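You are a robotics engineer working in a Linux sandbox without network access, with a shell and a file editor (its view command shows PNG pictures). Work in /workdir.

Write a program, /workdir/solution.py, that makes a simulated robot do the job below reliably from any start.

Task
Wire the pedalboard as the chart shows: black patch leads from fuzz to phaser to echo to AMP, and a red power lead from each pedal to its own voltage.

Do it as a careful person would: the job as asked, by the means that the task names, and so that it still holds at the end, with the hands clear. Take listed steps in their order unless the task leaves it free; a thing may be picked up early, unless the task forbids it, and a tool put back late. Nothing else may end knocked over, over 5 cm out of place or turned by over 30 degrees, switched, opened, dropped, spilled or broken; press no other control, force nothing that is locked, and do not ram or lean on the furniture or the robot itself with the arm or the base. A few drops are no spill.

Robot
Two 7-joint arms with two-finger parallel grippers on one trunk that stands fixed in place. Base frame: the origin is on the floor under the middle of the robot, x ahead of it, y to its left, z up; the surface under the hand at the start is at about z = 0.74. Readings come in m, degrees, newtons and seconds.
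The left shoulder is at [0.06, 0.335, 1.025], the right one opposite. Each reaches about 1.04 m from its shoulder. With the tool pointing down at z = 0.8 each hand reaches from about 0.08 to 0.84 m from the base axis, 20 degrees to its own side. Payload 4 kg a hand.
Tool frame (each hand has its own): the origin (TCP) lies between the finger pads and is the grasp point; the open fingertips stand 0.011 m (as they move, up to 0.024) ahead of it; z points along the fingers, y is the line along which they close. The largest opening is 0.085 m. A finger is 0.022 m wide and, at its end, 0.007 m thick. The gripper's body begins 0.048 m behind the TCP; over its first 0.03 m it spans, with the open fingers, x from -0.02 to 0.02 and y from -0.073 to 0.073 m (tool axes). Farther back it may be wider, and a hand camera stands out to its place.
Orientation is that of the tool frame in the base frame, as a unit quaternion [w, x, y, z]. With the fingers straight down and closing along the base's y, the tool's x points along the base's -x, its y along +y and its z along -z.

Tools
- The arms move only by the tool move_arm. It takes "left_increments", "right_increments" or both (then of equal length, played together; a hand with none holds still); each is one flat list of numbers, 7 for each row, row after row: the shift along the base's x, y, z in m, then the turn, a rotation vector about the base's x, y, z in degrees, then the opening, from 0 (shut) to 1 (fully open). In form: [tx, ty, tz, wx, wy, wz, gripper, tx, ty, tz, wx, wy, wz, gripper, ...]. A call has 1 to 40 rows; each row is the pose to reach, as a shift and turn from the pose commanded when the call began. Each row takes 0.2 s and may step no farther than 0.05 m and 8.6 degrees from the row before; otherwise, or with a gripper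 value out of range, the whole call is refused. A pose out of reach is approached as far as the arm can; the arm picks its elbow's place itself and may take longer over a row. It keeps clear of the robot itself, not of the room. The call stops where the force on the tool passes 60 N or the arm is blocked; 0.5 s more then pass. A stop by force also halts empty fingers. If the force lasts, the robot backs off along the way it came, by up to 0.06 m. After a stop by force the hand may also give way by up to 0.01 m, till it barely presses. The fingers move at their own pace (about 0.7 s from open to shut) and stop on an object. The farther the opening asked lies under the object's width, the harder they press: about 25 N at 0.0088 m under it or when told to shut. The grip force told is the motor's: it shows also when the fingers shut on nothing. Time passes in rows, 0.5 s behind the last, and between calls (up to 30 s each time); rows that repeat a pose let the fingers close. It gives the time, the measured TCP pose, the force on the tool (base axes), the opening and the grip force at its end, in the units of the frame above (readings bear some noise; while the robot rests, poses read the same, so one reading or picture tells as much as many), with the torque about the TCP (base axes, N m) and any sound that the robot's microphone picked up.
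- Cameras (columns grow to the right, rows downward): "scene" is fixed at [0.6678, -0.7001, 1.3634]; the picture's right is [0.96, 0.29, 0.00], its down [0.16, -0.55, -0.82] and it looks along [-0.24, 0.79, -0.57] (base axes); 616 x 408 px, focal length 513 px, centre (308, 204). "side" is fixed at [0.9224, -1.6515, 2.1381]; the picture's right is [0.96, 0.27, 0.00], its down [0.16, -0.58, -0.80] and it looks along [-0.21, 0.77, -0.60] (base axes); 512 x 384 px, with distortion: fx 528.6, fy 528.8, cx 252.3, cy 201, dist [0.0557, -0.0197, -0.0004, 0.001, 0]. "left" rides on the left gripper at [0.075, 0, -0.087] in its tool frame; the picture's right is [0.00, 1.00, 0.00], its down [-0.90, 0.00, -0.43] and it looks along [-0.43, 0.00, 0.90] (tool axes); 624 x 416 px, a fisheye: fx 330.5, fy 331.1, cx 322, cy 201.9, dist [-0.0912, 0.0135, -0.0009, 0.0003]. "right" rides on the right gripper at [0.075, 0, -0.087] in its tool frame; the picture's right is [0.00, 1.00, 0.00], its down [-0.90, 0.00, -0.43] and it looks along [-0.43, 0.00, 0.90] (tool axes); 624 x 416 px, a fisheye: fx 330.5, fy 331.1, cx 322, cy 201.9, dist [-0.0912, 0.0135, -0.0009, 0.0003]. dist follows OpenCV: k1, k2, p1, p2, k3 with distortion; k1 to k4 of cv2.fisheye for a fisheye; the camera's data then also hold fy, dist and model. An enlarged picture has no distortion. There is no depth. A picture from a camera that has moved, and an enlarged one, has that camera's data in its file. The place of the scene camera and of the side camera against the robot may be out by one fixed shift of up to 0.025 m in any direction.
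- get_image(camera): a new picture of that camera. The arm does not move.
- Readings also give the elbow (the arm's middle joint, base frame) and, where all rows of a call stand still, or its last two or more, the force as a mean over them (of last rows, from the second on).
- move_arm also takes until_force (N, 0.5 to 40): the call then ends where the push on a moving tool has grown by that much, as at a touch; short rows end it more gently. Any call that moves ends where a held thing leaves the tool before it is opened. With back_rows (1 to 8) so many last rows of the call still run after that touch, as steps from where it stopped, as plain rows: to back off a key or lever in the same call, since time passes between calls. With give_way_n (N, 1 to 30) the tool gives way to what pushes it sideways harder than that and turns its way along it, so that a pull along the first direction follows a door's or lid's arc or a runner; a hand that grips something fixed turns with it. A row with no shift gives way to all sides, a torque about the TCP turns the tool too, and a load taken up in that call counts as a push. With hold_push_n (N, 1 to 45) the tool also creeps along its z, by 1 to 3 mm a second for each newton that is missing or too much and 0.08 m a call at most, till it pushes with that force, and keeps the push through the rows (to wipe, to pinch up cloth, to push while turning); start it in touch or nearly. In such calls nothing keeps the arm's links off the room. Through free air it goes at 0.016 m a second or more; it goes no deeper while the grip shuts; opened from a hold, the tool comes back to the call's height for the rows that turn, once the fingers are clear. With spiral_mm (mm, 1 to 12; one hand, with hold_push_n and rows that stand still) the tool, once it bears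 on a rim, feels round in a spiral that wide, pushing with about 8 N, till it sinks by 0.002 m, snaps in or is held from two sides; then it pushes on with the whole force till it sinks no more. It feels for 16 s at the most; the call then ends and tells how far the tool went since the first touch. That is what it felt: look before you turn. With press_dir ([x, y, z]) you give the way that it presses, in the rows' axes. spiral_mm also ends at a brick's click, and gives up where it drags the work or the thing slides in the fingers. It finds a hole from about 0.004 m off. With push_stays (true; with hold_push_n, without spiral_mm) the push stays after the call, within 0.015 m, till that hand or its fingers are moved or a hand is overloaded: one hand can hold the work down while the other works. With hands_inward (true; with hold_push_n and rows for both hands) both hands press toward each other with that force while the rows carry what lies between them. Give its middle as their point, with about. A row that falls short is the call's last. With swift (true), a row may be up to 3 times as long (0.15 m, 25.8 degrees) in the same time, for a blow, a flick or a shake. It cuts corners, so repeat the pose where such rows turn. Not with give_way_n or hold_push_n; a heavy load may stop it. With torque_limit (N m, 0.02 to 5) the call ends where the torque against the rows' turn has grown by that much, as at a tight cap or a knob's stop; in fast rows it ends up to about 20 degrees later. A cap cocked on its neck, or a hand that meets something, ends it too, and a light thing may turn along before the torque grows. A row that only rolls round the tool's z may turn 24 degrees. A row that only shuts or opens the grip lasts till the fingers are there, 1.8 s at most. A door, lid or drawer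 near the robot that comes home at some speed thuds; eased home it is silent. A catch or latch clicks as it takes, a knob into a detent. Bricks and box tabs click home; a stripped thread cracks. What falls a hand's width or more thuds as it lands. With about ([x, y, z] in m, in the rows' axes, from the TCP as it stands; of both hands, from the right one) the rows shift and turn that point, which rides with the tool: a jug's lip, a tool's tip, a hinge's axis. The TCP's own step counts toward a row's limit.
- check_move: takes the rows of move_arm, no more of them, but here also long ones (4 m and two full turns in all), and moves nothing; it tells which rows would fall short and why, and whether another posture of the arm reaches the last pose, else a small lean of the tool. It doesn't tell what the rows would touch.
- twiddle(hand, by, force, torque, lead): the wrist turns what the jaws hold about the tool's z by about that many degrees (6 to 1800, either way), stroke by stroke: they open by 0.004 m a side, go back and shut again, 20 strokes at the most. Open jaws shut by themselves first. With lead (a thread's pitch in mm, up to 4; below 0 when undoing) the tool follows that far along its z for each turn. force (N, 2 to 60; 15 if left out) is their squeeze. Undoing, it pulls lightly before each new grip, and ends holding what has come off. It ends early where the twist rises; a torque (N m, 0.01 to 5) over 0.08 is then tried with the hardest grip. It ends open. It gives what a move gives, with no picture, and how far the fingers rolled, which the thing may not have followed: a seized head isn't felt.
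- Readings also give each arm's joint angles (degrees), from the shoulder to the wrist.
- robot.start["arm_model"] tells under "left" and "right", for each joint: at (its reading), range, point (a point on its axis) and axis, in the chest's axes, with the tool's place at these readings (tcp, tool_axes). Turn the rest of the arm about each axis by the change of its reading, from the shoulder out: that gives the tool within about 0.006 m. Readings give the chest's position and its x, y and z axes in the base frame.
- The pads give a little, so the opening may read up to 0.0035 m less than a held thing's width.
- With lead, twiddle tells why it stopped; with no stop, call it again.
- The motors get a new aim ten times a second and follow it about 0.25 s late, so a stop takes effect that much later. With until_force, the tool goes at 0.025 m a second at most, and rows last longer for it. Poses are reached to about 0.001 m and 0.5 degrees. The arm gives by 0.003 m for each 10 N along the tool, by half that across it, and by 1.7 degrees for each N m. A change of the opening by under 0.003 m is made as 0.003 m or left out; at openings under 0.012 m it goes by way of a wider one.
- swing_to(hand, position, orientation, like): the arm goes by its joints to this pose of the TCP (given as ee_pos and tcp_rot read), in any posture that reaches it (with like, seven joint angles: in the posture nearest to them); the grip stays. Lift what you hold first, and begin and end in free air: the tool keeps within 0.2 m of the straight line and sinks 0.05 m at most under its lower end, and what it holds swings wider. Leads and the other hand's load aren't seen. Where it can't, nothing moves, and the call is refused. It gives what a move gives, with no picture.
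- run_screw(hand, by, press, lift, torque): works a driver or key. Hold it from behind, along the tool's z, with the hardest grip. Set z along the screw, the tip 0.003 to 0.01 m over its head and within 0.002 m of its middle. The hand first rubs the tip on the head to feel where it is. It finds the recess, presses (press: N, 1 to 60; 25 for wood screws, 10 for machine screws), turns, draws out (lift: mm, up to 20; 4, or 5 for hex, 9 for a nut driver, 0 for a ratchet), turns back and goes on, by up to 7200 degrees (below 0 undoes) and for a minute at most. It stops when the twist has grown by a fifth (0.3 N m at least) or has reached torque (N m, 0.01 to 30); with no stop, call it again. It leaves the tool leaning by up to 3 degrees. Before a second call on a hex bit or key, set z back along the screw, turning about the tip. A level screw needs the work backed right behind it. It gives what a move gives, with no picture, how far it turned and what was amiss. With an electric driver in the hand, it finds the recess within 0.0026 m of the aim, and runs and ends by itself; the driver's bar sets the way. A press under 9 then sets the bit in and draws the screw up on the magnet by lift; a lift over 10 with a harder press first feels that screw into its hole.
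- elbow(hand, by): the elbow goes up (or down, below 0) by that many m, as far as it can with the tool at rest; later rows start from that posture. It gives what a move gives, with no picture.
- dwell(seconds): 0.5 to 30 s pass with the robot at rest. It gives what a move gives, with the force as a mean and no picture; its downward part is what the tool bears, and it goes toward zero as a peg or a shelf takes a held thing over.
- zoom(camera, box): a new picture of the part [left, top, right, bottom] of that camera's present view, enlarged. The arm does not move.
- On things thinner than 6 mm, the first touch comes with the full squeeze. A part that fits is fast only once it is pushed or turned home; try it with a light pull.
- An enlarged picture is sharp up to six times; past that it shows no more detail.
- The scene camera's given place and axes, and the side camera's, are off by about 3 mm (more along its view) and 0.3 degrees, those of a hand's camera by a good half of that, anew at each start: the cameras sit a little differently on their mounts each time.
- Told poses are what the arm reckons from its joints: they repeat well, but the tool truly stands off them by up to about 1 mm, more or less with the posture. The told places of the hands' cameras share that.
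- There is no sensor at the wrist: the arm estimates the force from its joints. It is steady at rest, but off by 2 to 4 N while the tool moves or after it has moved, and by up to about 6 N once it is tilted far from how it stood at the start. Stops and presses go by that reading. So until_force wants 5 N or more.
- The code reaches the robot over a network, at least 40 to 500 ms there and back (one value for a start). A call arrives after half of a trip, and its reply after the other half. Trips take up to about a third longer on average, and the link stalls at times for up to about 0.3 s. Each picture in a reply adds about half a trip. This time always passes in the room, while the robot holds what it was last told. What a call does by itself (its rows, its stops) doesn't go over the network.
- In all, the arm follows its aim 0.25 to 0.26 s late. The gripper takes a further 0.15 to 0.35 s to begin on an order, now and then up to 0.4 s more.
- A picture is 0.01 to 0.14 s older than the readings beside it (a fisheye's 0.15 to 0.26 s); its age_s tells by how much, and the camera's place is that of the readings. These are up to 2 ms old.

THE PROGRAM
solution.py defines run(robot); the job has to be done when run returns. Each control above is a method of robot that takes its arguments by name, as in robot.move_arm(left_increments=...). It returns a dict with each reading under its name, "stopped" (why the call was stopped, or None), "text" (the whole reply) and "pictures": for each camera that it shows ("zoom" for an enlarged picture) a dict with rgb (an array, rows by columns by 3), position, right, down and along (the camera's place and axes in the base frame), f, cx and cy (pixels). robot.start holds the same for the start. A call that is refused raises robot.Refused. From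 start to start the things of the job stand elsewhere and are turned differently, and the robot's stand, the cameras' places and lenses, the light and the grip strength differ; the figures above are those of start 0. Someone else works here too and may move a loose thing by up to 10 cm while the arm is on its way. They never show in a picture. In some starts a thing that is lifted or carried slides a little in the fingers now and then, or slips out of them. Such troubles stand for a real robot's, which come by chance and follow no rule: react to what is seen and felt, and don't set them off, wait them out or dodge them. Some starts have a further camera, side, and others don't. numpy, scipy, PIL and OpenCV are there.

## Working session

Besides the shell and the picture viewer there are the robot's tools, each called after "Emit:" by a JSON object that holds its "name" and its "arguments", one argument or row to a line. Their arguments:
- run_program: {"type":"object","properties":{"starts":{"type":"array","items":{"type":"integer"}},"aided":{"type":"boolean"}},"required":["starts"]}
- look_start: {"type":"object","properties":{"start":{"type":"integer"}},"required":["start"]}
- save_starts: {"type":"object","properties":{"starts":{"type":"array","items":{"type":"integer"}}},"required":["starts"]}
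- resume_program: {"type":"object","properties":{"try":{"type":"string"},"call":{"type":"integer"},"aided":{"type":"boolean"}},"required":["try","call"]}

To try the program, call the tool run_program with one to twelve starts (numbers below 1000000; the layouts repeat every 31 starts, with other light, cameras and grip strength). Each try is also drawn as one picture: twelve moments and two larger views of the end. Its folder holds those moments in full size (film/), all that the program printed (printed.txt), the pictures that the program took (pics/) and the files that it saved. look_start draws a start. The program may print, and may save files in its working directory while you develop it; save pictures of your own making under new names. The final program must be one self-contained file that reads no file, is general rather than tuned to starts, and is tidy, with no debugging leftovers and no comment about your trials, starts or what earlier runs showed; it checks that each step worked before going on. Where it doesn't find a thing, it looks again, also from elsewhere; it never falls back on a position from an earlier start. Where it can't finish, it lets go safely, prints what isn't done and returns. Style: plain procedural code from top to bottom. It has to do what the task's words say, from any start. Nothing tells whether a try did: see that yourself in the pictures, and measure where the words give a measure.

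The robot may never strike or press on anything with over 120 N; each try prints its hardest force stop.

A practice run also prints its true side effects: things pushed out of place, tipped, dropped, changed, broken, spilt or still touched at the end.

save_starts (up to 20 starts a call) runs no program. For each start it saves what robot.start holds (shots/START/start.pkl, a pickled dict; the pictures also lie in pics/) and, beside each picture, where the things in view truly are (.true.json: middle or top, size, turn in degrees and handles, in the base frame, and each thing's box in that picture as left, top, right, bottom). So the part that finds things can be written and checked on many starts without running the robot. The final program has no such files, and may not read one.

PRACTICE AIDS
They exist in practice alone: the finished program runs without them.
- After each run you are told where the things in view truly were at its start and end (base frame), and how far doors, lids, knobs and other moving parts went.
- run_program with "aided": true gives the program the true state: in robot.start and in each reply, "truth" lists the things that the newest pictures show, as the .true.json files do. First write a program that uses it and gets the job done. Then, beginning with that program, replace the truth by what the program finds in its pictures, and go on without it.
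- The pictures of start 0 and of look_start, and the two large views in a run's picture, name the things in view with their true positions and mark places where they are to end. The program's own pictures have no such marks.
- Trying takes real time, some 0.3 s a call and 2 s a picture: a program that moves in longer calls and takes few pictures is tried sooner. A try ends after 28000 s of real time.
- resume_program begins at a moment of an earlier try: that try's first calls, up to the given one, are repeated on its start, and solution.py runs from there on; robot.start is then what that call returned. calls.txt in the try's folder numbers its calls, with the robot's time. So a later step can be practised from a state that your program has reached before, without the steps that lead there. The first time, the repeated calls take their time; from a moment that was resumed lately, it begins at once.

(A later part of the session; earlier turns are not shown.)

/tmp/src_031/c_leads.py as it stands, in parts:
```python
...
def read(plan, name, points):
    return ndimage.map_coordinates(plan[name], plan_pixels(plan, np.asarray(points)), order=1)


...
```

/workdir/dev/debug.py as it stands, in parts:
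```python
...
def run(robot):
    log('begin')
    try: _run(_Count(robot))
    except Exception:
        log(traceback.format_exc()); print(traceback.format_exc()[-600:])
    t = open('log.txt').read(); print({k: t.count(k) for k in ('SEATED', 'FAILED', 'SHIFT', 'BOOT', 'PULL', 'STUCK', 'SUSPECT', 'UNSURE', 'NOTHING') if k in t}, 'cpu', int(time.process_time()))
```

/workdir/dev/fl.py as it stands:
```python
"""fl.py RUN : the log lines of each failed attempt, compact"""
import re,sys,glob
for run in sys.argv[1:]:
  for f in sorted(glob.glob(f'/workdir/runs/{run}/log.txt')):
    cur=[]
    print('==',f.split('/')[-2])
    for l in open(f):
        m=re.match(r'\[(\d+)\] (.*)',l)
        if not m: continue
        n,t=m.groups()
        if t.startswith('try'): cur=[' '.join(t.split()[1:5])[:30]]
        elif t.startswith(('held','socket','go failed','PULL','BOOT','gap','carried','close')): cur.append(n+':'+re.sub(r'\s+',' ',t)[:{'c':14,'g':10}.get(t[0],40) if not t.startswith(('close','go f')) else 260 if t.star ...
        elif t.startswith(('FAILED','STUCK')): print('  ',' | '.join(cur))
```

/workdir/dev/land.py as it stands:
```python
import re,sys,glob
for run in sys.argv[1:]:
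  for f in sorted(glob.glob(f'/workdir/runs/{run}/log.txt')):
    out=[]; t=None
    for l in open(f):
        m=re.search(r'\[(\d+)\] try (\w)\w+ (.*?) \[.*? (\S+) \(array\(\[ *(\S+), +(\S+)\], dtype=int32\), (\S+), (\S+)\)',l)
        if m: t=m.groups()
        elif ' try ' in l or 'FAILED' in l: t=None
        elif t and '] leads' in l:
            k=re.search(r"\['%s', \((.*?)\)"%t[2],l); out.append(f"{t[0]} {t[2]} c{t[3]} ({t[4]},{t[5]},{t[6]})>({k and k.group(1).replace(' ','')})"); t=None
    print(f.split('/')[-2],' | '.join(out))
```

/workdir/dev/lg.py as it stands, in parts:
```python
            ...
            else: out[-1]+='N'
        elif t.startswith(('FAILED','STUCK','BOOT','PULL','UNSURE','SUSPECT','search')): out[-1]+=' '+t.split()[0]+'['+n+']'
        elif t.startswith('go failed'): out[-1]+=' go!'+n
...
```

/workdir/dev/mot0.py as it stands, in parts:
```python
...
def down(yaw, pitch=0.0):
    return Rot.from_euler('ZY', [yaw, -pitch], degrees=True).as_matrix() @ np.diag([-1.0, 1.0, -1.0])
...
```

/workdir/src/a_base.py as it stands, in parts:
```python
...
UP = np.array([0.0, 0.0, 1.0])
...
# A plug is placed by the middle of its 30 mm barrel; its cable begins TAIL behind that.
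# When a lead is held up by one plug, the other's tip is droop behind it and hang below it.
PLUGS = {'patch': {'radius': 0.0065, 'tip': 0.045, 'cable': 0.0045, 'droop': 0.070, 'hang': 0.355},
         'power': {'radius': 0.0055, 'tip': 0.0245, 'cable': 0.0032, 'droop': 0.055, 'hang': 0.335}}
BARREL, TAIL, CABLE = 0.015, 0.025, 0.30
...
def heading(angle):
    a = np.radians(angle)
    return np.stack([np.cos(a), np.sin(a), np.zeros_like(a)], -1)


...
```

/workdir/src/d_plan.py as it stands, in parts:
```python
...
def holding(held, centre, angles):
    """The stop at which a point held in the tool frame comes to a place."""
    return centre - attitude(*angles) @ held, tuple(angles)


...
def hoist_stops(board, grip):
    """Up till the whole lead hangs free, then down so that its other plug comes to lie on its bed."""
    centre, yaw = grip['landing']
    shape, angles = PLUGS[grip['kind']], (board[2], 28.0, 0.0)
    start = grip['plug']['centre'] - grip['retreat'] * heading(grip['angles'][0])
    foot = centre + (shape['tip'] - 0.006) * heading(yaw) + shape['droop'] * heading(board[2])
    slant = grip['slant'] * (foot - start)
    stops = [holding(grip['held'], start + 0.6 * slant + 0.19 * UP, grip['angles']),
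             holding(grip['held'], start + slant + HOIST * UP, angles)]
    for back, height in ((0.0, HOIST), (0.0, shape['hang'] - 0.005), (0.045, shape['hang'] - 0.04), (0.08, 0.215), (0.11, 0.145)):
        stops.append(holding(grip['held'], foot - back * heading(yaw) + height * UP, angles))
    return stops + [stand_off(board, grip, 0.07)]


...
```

View /tmp/a.png

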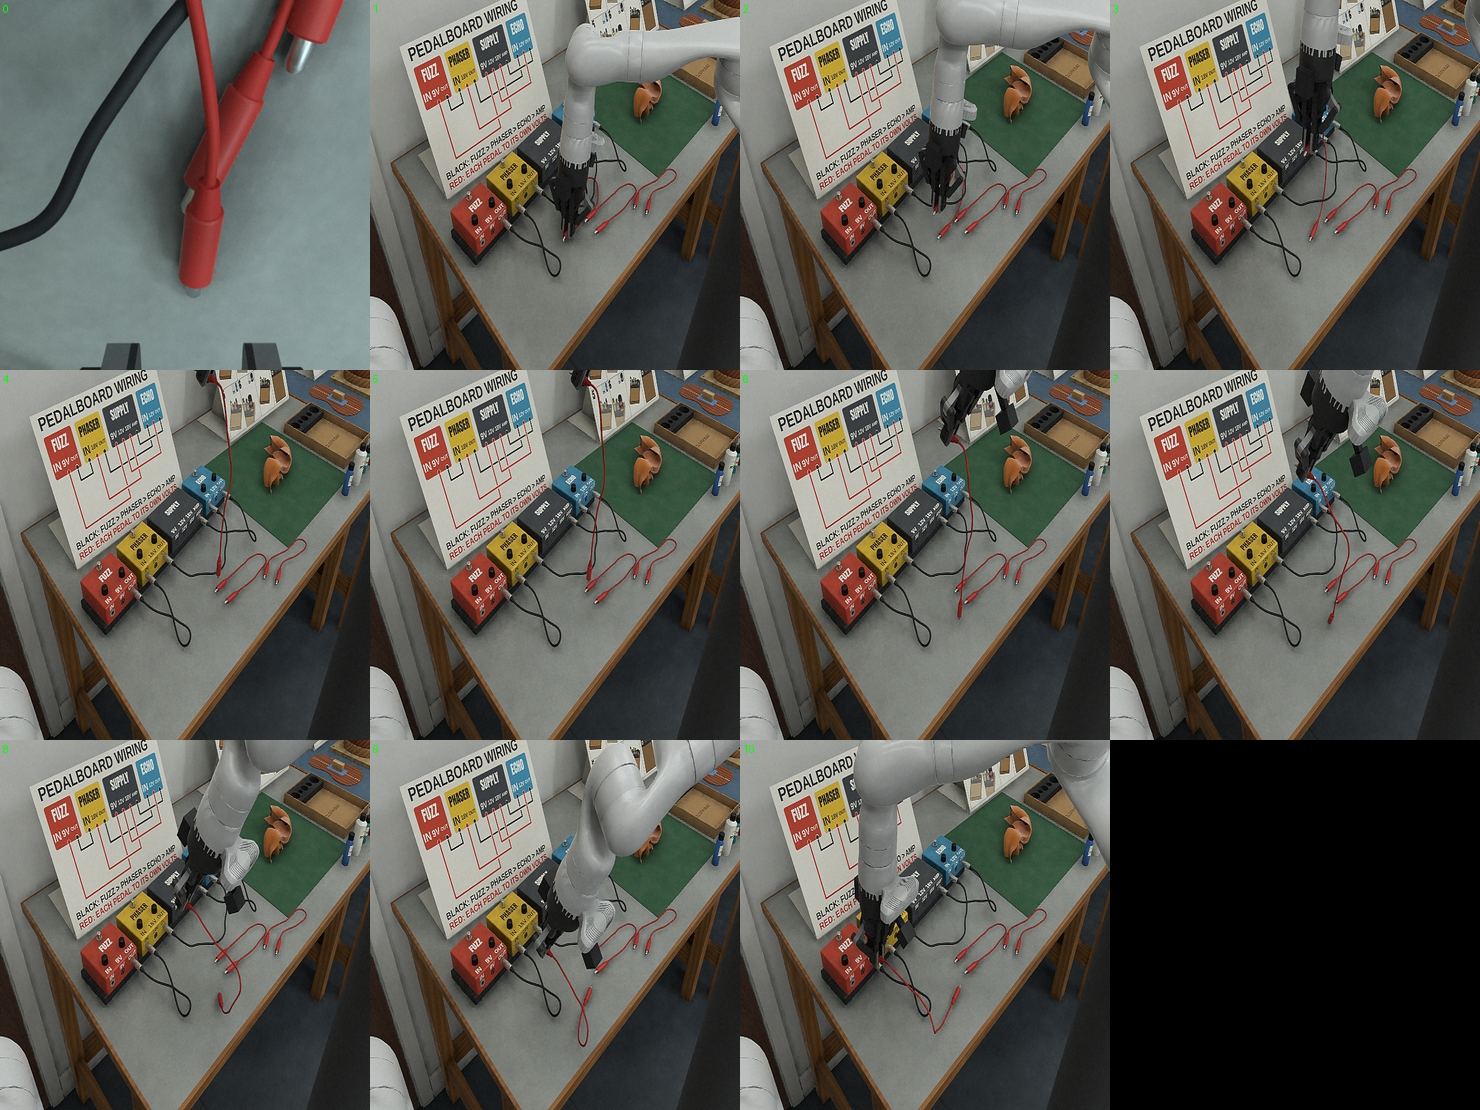

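```bash
cd /workdir; python3 - <<'E'
p='src/a_base.py'; s=open(p).read()
s=s.replace("'droop': 0.070, 'hang': 0.355}","'droop': 0.070, 'hang': 0.355, 'sweep': 0.12}").replace("'droop': 0.055, 'hang': 0.335}","'droop': 0.055, 'hang': 0.335, 'sweep': 0.19}")
s=s.replace("# When a lead is held up by one plug, the other's tip is droop behind it and hang below it.","# When a lead is held up by one plug, the other's tip is droop behind it and hang below it;\n# the hand lays that plug flat by going back by sweep as it comes down.")
open(p,'w').write(s)
p='src/d_plan.py'; s=open(p).read()
s=s.replace("""(0.045, shape['hang'] - 0.04), (0.08, 0.215), (0.11, 0.145)):
        stops.append(holding(grip['held'], foot - back * heading(yaw) + height * UP, angles))""","""(0.48, shape['hang'] - 0.04), (0.8, 0.215), (1.0, 0.145)):
        stops.append(holding(grip['held'], foot - back * shape['sweep'] * heading(yaw) + height * UP, angles))""")
open(p,'w').write(s)
E
sed -i "s/'UNSURE', 'NOTHING')/'UNSURE', 'NOTHING', 'TANGLE')/" dev/debug.py; sed -i "s/'UNSURE','SUSPECT','search'/'UNSURE','SUSPECT','search','TANGLE'/" dev/lg.py
dev/build.sh
```

```text
1509 solution.py
```

Emit:
{"name": "run_program", "arguments": {
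  "starts": [66,33,36,39,40,47],
  "aided": true
}}

```text
start 66: the program ran to its end; ended at 1062 s after 487 calls; force stops 0; side effects: none; picture: runs/033_start66/film.png
truly, at the start (base frame, m): patch lead middle [0.263, -0.125, 0.743]; patch plug middle [0.227, -0.228, 0.746], turned 169.0 degrees; patch plug middle [0.262, -0.234, 0.746], turned 170.0 degrees; patch lead middle [0.313, -0.162, 0.743]; patch plug middle [0.301, -0.271, 0.746], turned -177.0 degrees; patch plug middle [0.336, -0.267, 0.746], turned -177.0 degrees; patch lead middle [0.426, -0.188, 0.743]; patch plug middle [0.417, -0.297, 0.746], turned -175.0 degrees; patch plug middle [0.452, -0.294, 0.746], turned -175.0 degrees; power lead middle [0.222, -0.581, 0.743]; power plug middle [0.236, -0.484, 0.745], turned -19.0 degrees; power plug middle [0.269, -0.495, 0.745], turned -19.0 degrees; power lead middle [0.333, -0.457, 0.745]; power plug middle [0.272, -0.377, 0.745], turned 27.0 degrees; power plug middle [0.303, -0.364, 0.745], turned 25.0 degrees; power lead middle [0.393, -0.51, 0.744]
truly, at the end (base frame, m): patch lead middle [0.372, -0.488, 0.768]; patch plug middle [0.471, -0.552, 0.786], turned 87.0 degrees; patch plug middle [0.474, -0.43, 0.786], turned -83.0 degrees; patch lead middle [0.391, -0.374, 0.773]; patch plug middle [0.476, -0.273, 0.786], turned 90.0 degrees; patch plug middle [0.473, -0.484, 0.786], turned -63.0 degrees; patch lead middle [0.375, -0.179, 0.765]; patch plug middle [0.478, -0.205, 0.786], turned -83.0 degrees; patch plug middle [0.479, -0.153, 0.786], turned -90.0 degrees; power lead middle [0.377, -0.314, 0.774]; power plug middle [0.467, -0.238, 0.786], turned 92.0 degrees; power plug middle [0.464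, -0.395, 0.786], turned -126.0 degrees; power lead middle [0.377, -0.436, 0.773]; power plug middle [0.465, -0.361, 0.786], turned 88.0 degrees; power plug middle [0.463, -0.518, 0.786], turned -91.0 degrees; power lead middle [0.391, -0.226, 0.779]
All six leads are connected.
{'SEATED': 12, 'SHIFT': 2} cpu 95

start 33: the program ran to its end; ended at 973 s after 393 calls; force stops 0; side effects: none; picture: runs/033_start33/film.png
truly, at the start (base frame, m): patch lead middle [0.383, 0.031, 0.743]; patch plug middle [0.434, -0.065, 0.746], turned -143.0 degrees; patch plug middle [0.462, -0.044, 0.746], turned -143.0 degrees; patch lead middle [0.398, 0.133, 0.743]; patch plug middle [0.456, 0.041, 0.746], turned -139.0 degrees; patch plug middle [0.482, 0.064, 0.746], turned -139.0 degrees; patch lead middle [0.44, 0.172, 0.743]; patch plug middle [0.512, 0.091, 0.746], turned -129.0 degrees; patch plug middle [0.534, 0.118, 0.746], turned -129.0 degrees; power lead middle [0.623, -0.187, 0.743]; power plug middle [0.536, -0.141, 0.745], turned 52.0 degrees; power plug middle [0.558, -0.114, 0.745], turned -128.0 degrees; power lead middle [0.582, -0.092, 0.743]; power plug middle [0.506, -0.028, 0.745], turned 36.0 degrees; power plug middle [0.534, -0.008, 0.745], turned -142.0 degrees; power lead middle [0.62, -0.055, 0.743]
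truly, at the end (base frame, m): patch lead middle [0.653, -0.085, 0.765]; patch plug middle [0.769, -0.067, 0.786], turned -40.0 degrees; patch plug middle [0.689, 0.027, 0.786], turned -49.0 degrees; patch lead middle [0.589, 0.013, 0.766]; patch plug middle [0.724, -0.015, 0.786], turned 120.0 degrees; patch plug middle [0.589, 0.148, 0.786], turned -45.0 degrees; patch lead middle [0.454, 0.154, 0.766]; patch plug middle [0.512, 0.24, 0.786], turned -35.0 degrees; patch plug middle [0.545, 0.2, 0.786], turned -50.0 degrees; power lead middle [0.622, -0.042, 0.768]; power plug middle [0.638, 0.072, 0.786], turned 144.0 degrees; power plug middle [0.739, -0.047, 0.786], turned -48.0 degrees; power lead middle [0.544, 0.051, 0.766]; power plug middle [0.559, 0.167, 0.786], turned -49.0 degrees; power plug middle [0.66, 0.046, 0.786], turned -51.0 degrees; power lead middle [0.491, 0.127, 0.773]
All six leads are connected.
{'SEATED': 12} cpu 99

start 36: the program ran to its end; ended at 1049 s after 450 calls; force stops 0; side effects: none; picture: runs/033_start36/film.png
truly, at the start (base frame, m): patch lead middle [0.303, 0.006, 0.743]; patch plug middle [0.345, -0.095, 0.746], turned -148.0 degrees; patch plug middle [0.374, -0.076, 0.746], turned 43.0 degrees; patch lead middle [0.391, -0.053, 0.743]; patch plug middle [0.45, -0.146, 0.746], turned -131.0 degrees; patch plug middle [0.473, -0.12, 0.746], turned -132.0 degrees; patch lead middle [0.402, 0.061, 0.743]; patch plug middle [0.473, -0.02, 0.746], turned -129.0 degrees; patch plug middle [0.496, 0.007, 0.746], turned -130.0 degrees; power lead middle [0.582, -0.288, 0.743]; power plug middle [0.496, -0.239, 0.745], turned 50.0 degrees; power plug middle [0.519, -0.213, 0.745], turned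 50.0 degrees; power lead middle [0.69, -0.278, 0.754]; power plug middle [0.631, -0.212, 0.745], turned 38.0 degrees; power plug middle [0.657, -0.191, 0.745], turned -142.0 degrees; power lead middle [0.653, -0.197, 0.743]
truly, at the end (base frame, m): patch lead middle [0.633, -0.212, 0.769]; patch plug middle [0.749, -0.18, 0.786], turned 136.0 degrees; patch plug middle [0.658, -0.097, 0.786], turned 121.0 degrees; patch lead middle [0.561, -0.124, 0.769]; patch plug middle [0.699, -0.133, 0.786], turned 135.0 degrees; patch plug middle [0.543, 0.01, 0.786], turned -12.0 degrees; patch lead middle [0.408, 0.0, 0.768]; patch plug middle [0.456, 0.093, 0.786], turned 44.0 degrees; patch plug middle [0.494, 0.057, 0.786], turned -43.0 degrees; power lead middle [0.595, -0.17, 0.784]; power plug middle [0.716, -0.165, 0.786], turned 162.0 degrees; power plug middle [0.602, -0.057, 0.786], turned -44.0 degrees; power lead middle [0.518, -0.09, 0.773]; power plug middle [0.627, -0.08, 0.786], turned -44.0 degrees; power plug middle [0.511, 0.026, 0.786], turned -52.0 degrees; power lead middle [0.451, -0.021, 0.781]
All six leads are connected.
{'SEATED': 12, 'SHIFT': 2} cpu 97

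start 39: the program ran to its end; ended at 1005 s after 467 calls; force stops 0; side effects: none; picture: runs/033_start39/film.png
truly, at the start (base frame, m): patch lead middle [0.224, -0.193, 0.743]; patch plug middle [0.22, -0.302, 0.746], turned -173.0 degrees; patch plug middle [0.254, -0.298, 0.746], turned -173.0 degrees; patch lead middle [0.341, -0.144, 0.743]; patch plug middle [0.296, -0.243, 0.746], turned 163.0 degrees; patch plug middle [0.331, -0.253, 0.746], turned 166.0 degrees; patch lead middle [0.389, -0.2, 0.743]; patch plug middle [0.382, -0.309, 0.746], turned -174.0 degrees; patch plug middle [0.417, -0.305, 0.746], turned -174.0 degrees; power lead middle [0.228, -0.559, 0.743]; power plug middle [0.217, -0.461, 0.745], turned -4.0 degrees; power plug middle [0.252, -0.463, 0.745], turned -4.0 degrees; power lead middle [0.313, -0.553, 0.742]; power plug middle [0.284, -0.464, 0.745], turned 6.0 degrees; power plug middle [0.319, -0.46, 0.745], turned -174.0 degrees; power lead middle [0.376, -0.487, 0.743]
truly, at the end (base frame, m): patch lead middle [0.362, -0.474, 0.781]; patch plug middle [0.458, -0.429, 0.786], turned 87.0 degrees; patch plug middle [0.452, -0.552, 0.786], turned -92.0 degrees; patch lead middle [0.374, -0.374, 0.768]; patch plug middle [0.455, -0.484, 0.786], turned -84.0 degrees; patch plug middle [0.466, -0.272, 0.786], turned -91.0 degrees; patch lead middle [0.37, -0.179, 0.767]; patch plug middle [0.471, -0.153, 0.786], turned 70.0 degrees; patch plug middle [0.469, -0.204, 0.786], turned -93.0 degrees; power lead middle [0.367, -0.316, 0.775]; power plug middle [0.449, -0.394, 0.785], turned 85.0 degrees; power plug middle [0.456, -0.238, 0.786], turned -89.0 degrees; power lead middle [0.358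, -0.443, 0.786]; power plug middle [0.45, -0.361, 0.785], turned 92.0 degrees; power plug middle [0.443, -0.517, 0.786], turned 80.0 degrees; power lead middle [0.383, -0.218, 0.775]
All six leads are connected.
{'SEATED': 12, 'SHIFT': 1} cpu 94

start 40: the program ran to its end; ended at 1117 s after 441 calls; force stops 0; side effects: none; picture: runs/033_start40/film.png
truly, at the start (base frame, m): patch lead middle [0.376, -0.009, 0.743]; patch plug middle [0.427, -0.111, 0.746], turned -145.0 degrees; patch plug middle [0.449, -0.083, 0.746], turned -146.0 degrees; patch lead middle [0.435, 0.056, 0.747]; patch plug middle [0.488, -0.039, 0.746], turned 26.0 degrees; patch plug middle [0.513, -0.011, 0.748], turned 75.0 degrees; patch lead middle [0.425, 0.095, 0.743]; patch plug middle [0.501, 0.018, 0.746], turned -126.0 degrees; patch plug middle [0.522, 0.046, 0.746], turned -126.0 degrees; power lead middle [0.663, -0.309, 0.743]; power plug middle [0.588, -0.247, 0.745], turned 45.0 degrees; power plug middle [0.613, -0.222, 0.745], turned -135.0 degrees; power lead middle [0.63, -0.198, 0.743]; power plug middle [0.555, -0.134, 0.745], turned 39.0 degrees; power plug middle [0.582, -0.112, 0.745], turned 39.0 degrees; power lead middle [0.696, -0.154, 0.743]
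truly, at the end (base frame, m): patch lead middle [0.603, -0.094, 0.775]; patch plug middle [0.584, 0.039, 0.786], turned 140.0 degrees; patch plug middle [0.74, -0.105, 0.786], turned 37.0 degrees; patch lead middle [0.439, 0.027, 0.787]; patch plug middle [0.496, 0.12, 0.786], turned 140.0 degrees; patch plug middle [0.533, 0.084, 0.786], turned -44.0 degrees; patch lead middle [0.676, -0.182, 0.764]; patch plug middle [0.79, -0.151, 0.786], turned 133.0 degrees; patch plug middle [0.699, -0.068, 0.786], turned -38.0 degrees; power lead middle [0.635, -0.142, 0.781]; power plug middle [0.643, -0.029, 0.786], turned 146.0 degrees; power plug middle [0.758, -0.135, 0.786], turned -44.0 degrees; power lead middle [0.491, 0.009, 0.768]; power plug middle [0.464, 0.136, 0.786], turned -44.0 degrees; power plug middle [0.618, -0.006, 0.786], turned -47.0 degrees; power lead middle [0.548, -0.06, 0.771]
All six leads are connected.
{'SEATED': 12, 'SHIFT': 1, 'BOOT': 1} cpu 92

start 47: the program ran to its end; ended at 1033 s after 468 calls; force stops 0; side effects: none; picture: runs/033_start47/film.png
truly, at the start (base frame, m): patch lead middle [0.281, -0.126, 0.743]; patch plug middle [0.279, -0.234, 0.746], turned -172.0 degrees; patch plug middle [0.314, -0.229, 0.746], turned -172.0 degrees; patch lead middle [0.34, -0.031, 0.743]; patch plug middle [0.351, -0.14, 0.746], turned -165.0 degrees; patch plug middle [0.384, -0.131, 0.746], turned -166.0 degrees; patch lead middle [0.467, -0.101, 0.743]; patch plug middle [0.448, -0.208, 0.746], turned 179.0 degrees; patch plug middle [0.483, -0.209, 0.746], turned 179.0 degrees; power lead middle [0.306, -0.466, 0.743]; power plug middle [0.284, -0.37, 0.745], turned 3.0 degrees; power plug middle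 [0.319, -0.368, 0.745], turned 3.0 degrees; power lead middle [0.381, -0.356, 0.743]; power plug middle [0.354, -0.262, 0.745], turned 11.0 degrees; power plug middle [0.388, -0.256, 0.745], turned -169.0 degrees; power lead middle [0.448, -0.434, 0.743]
truly, at the end (base frame, m): patch lead middle [0.437, -0.328, 0.776]; patch plug middle [0.528, -0.229, 0.786], turned -94.0 degrees; patch plug middle [0.518, -0.44, 0.786], turned 78.0 degrees; patch lead middle [0.423, -0.442, 0.779]; patch plug middle [0.521, -0.386, 0.786], turned -84.0 degrees; patch plug middle [0.514, -0.508, 0.786], turned -93.0 degrees; patch lead middle [0.431, -0.132, 0.767]; patch plug middle [0.532, -0.109, 0.786], turned -87.0 degrees; patch plug middle [0.53, -0.16, 0.786], turned -92.0 degrees; power lead middle [0.423, -0.402, 0.774]; power plug middle [0.514, -0.317, 0.786], turned 88.0 degrees; power plug middle [0.505, -0.474, 0.786], turned 64.0 degrees; power lead middle [0.44, -0.174, 0.778]; power plug middle [0.523, -0.075, 0.786], turned 84.0 degrees; power plug middle [0.515, -0.283, 0.786], turned -92.0 degrees; power lead middle [0.43, -0.275, 0.785]
All six leads are connected.
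{'SEATED': 12, 'SHIFT': 2} cpu 95
```

```bash
cd /workdir/dev; python3 lg.py '033*'; python3 land.py '033*'; python3 fl.py '033*'
```

```text
033_start33  | 12:FUZZOUT@169,102 | 52:PHASERIN@156,105 | 85:ECHOIN@173,176 | 124:PHASEROUT@203,160 | 156:ECHOOUT@241,261 | 197:AMP@307,216 | 229:SUPPLY9V@272,74 | 261:FUZZ9V@102,206 | 284:PHASER18V@271,177 | 314:SUPPLY18V@285,186 | 338:SUPPLY12V@373,235 | 369:ECHO12V@420,206 

033_start36  | 12:FUZZOUT@148,76 | 54:PHASERIN@183,110 | 88:PHASEROUT@216,148 | 129:ECHOIN@290,132 | 162:way@411,107/4>252,169 | 178:way@351,48/12>280,84(c10) | 194:AMP@111,179 | 239:ECHOOUT@466,134 | 273:FUZZ9V@280,86 | 307:SUPPLY9V@148,196 | 334:SUPPLY18V@244,167 | 369:PHASER18V@221,169 | 395:ECHO12V@323,219 | 425:SUPPLY12V@304,213 

033_start39  | 12:FUZZOUT@219,89 | 56:PHASERIN@184,101 | 93:ECHOIN@157,173 | 142:PHASEROUT@225,103 | 178:way@387,142/4>480,146 | 195:ECHOOUT@213,218 | 240:AMP@385,170 | 277:FUZZ9V@311,68 | 317:SUPPLY9V@168,126 | 343:PHASER18V@390,208 | 377:SUPPLY18V@228,228 | 407:ECHO12V@485,148 | 442:SUPPLY12V@283,161 

033_start40  | 12:FUZZOUT@164,119 | 55:PHASERIN@182,126 | 87:way@292,145/4>288,193 | 102:ECHOIN@165,179 | 145:PHASEROUT@213,162 | 179:ECHOOUT@134,74 | 236:AMP@263,169 | 269:FUZZ9V@281,196 | 302:SUPPLY9V@226,159 | 327:PHASER18V@302,75 | 360:SUPPLY18V@307,177 | 384:SUPPLY12V@378,241 | 416:ECHO12V@424,197 

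033_start47  | 12:FUZZOUT@160,86 | 57:PHASERIN@160,105 | 90:ECHOIN@186,222 | 139:shift@230,104/-29>162,110 | 153:PHASEROUT@170,104 | 186:AMP@95,191 | 234:ECHOOUT@450,125 | 268:FUZZ9V@229,178 | 303:SUPPLY9V@208,189 | 332:PHASER18V@298,88 | 368:shift@356,136/50>217,198 | 382:SUPPLY18V@218,210 | 411:ECHO12V@337,208 | 443:SUPPLY12V@343,185 

033_start66  | 12:PHASERIN@204,66 | 60:FUZZOUT@21,98 | 92:ECHOIN@175,146 | 138:PHASEROUT@257,122 | 173:way@336,59/4>192,133 | 191:AMP@145,217 | 240:ECHOOUT@480,143 | 272:FUZZ9V@202,137 | 310:SUPPLY9V@177,141 | 337:SUPPLY18V@414,207 | 371:PHASER18V@230,161 | 400:shift@294,204/-29>172,176(c10) | 416:ECHO12V@186,176 chk! | 416:ECHO12V@293,167 | 456:SUPPLY12V@348,169 

033_start33 12 FUZZ OUT c1.2 (159,100,-75)>(156,105,-88,0.91) | 85 ECHO IN c1.6 (190,150,90)>(203,160,63,0.66) | 156 ECHO OUT c3.4 (300,219,90)>(307,216,101,0.92) | 229 SUPPLY 9V c-0.4 (89,209,90)>(102,206,90,0.95) | 284 PHASER 18V c0.4 (279,189,-90)>(285,186,-86,1.0) | 338 SUPPLY 12V c1.8 (430,209,-90)>(420,206,-86,1.0)
033_start36 12 FUZZ OUT c-0.7 (199,100,-90)>(183,110,-84,0.89) | 88 PHASER OUT c1.4 (290,129,-90)>(290,132,-50,0.88) | 194 AMP c1.7 (459,129,-75)>(466,134,-47,0.9) | 273 FUZZ 9V c-2.2 (160,189,-90)>(148,196,-82,0.95) | 334 SUPPLY 18V c-1.5 (180,169,90)>(221,169,134,0.92) | 395 ECHO 12V c1.7 (279,199,90)>(304,213,92,1.0)
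033_start39 12 FUZZ OUT c-2.1 (220,90,-90)>(184,101,-80,0.92) | 93 ECHO IN c1.2 (220,100,90)>(225,103,52,0.81) | 195 ECHO OUT c9.1 (360,159,105)>(385,170,96,0.98) | 277 FUZZ 9V c-1.6 (180,129,-60)>(168,126,-66,0.94) | 343 PHASER 18V c7.5 (230,209,-105)>(228,228,-111,0.84) | 407 ECHO 12V c9.2 (340,179,90)>(283,161,82,0.95)
033_start40 12 FUZZ OUT c0.8 (180,120,-75)>(182,126,-59,0.96) | 102 ECHO IN c1.5 (200,159,90)>(213,162,82,0.85) | 179 ECHO OUT c7.5 (250,159,90)>(263,169,84,0.86) | 269 FUZZ 9V c1.5 (240,159,-90)>(226,159,-79,1.0) | 327 PHASER 18V c1.6 (300,199,-90)>(307,177,-79,1.0) | 384 SUPPLY 12V c2.1 (440,199,-90)>(424,197,-81,1.0)
033_start47 12 FUZZ OUT c0.3 (180,99,-60)>(160,105,-86,0.96) | 90 ECHO IN c2.5 (200,100,75)>(256,117,64,0.81) | 186 AMP c3.4 (460,129,-60)>(450,125,-83,0.95) | 268 FUZZ 9V c-1.1 (180,199,-90)>(208,189,-81,0.98) | 332 PHASER 18V c-2.3 (269,169,-90)>(399,119,-65,0.85) | 411 ECHO 12V c2.4 (330,180,90)>(343,185,74,0.99)
033_start66 12 PHASER IN c-2.4 (30,99,75)>(21,98,38,0.86) | 92 ECHO IN c1.5 (220,120,90)>(257,122,68,0.84) | 191 AMP c2.9 (480,139,-90)>(480,143,-67,0.89) | 272 FUZZ 9V c-2.1 (190,129,-60)>(177,141,-48,0.99) | 337 SUPPLY 18V c5.1 (220,160,90)>(230,161,72,0.81) | 417 ECHO 12V c2.6 (340,179,90)>(348,169,78,0.92)
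== 033_start33
== 033_start36
== 033_start39
== 033_start40
== 033_start47
== 033_start66
```

View /workdir/runs/033_start47/film.png

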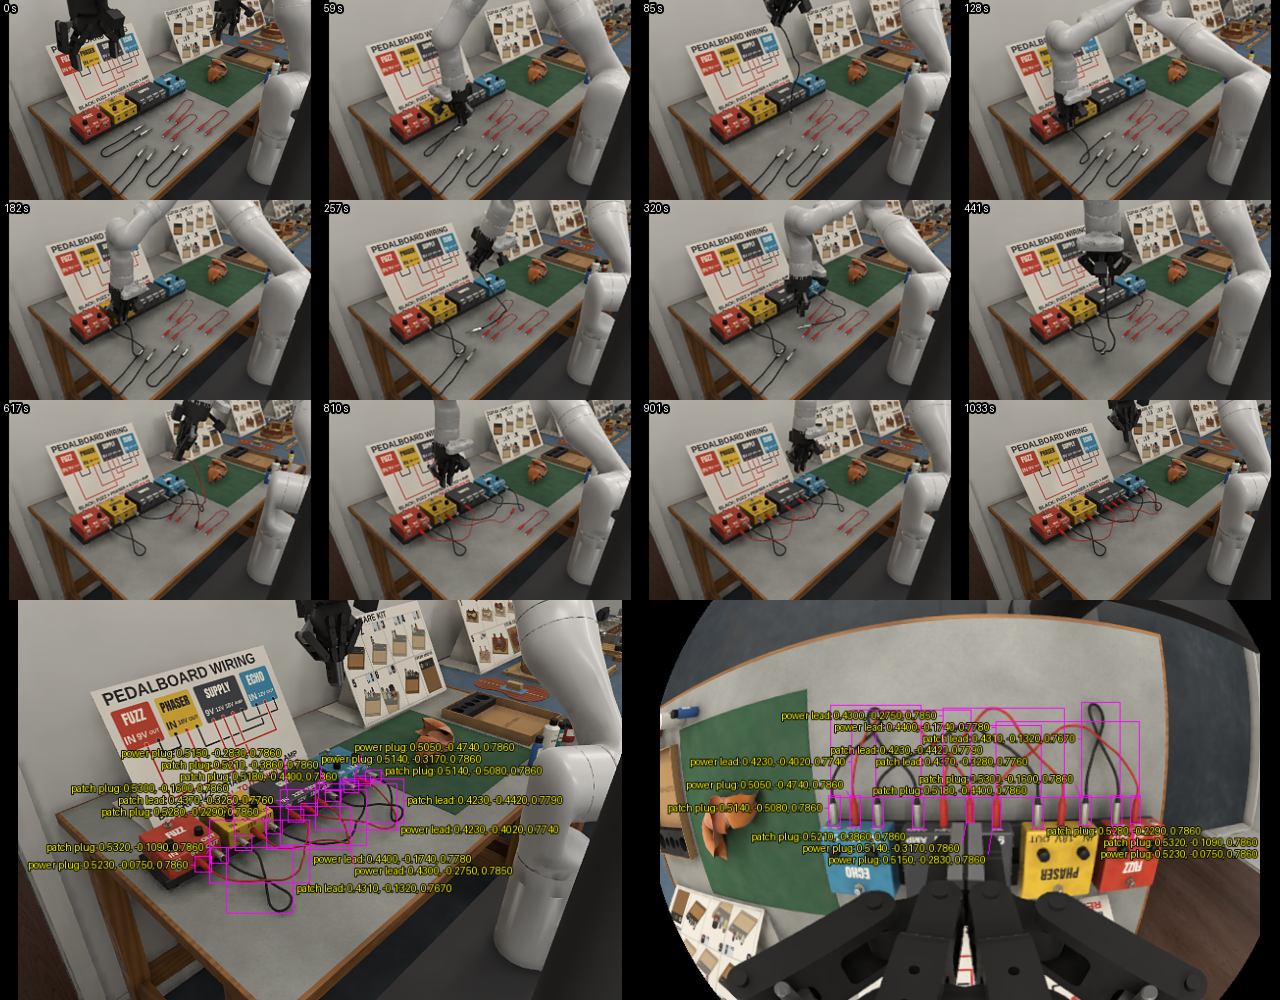

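```bash
cd /workdir; cp -r src /tmp/src_033; ls runs/033_start47 runs/033_start47/film; cat runs/033_start47/printed.txt; tail -4 runs/033_start47/calls.txt
```

```text
runs/033_start47:
calls.txt
film
film.png
log.txt
marks.pkl
pics
printed.txt
solution.py

runs/033_start47/film:
00_0s.png
01_59s.png
02_85s.png
03_128s.png
04_182s.png
05_257s.png
06_320s.png
07_441s.png
08_617s.png
09_810s.png
10_901s.png
11_1033s.png
All six leads are connected.
{'SEATED': 12, 'SHIFT': 2} cpu 95
465 1031.6 s move_arm
466 1033.2 s move_arm
467 1033.3 s zoom
468 1033.4 s zoom
```

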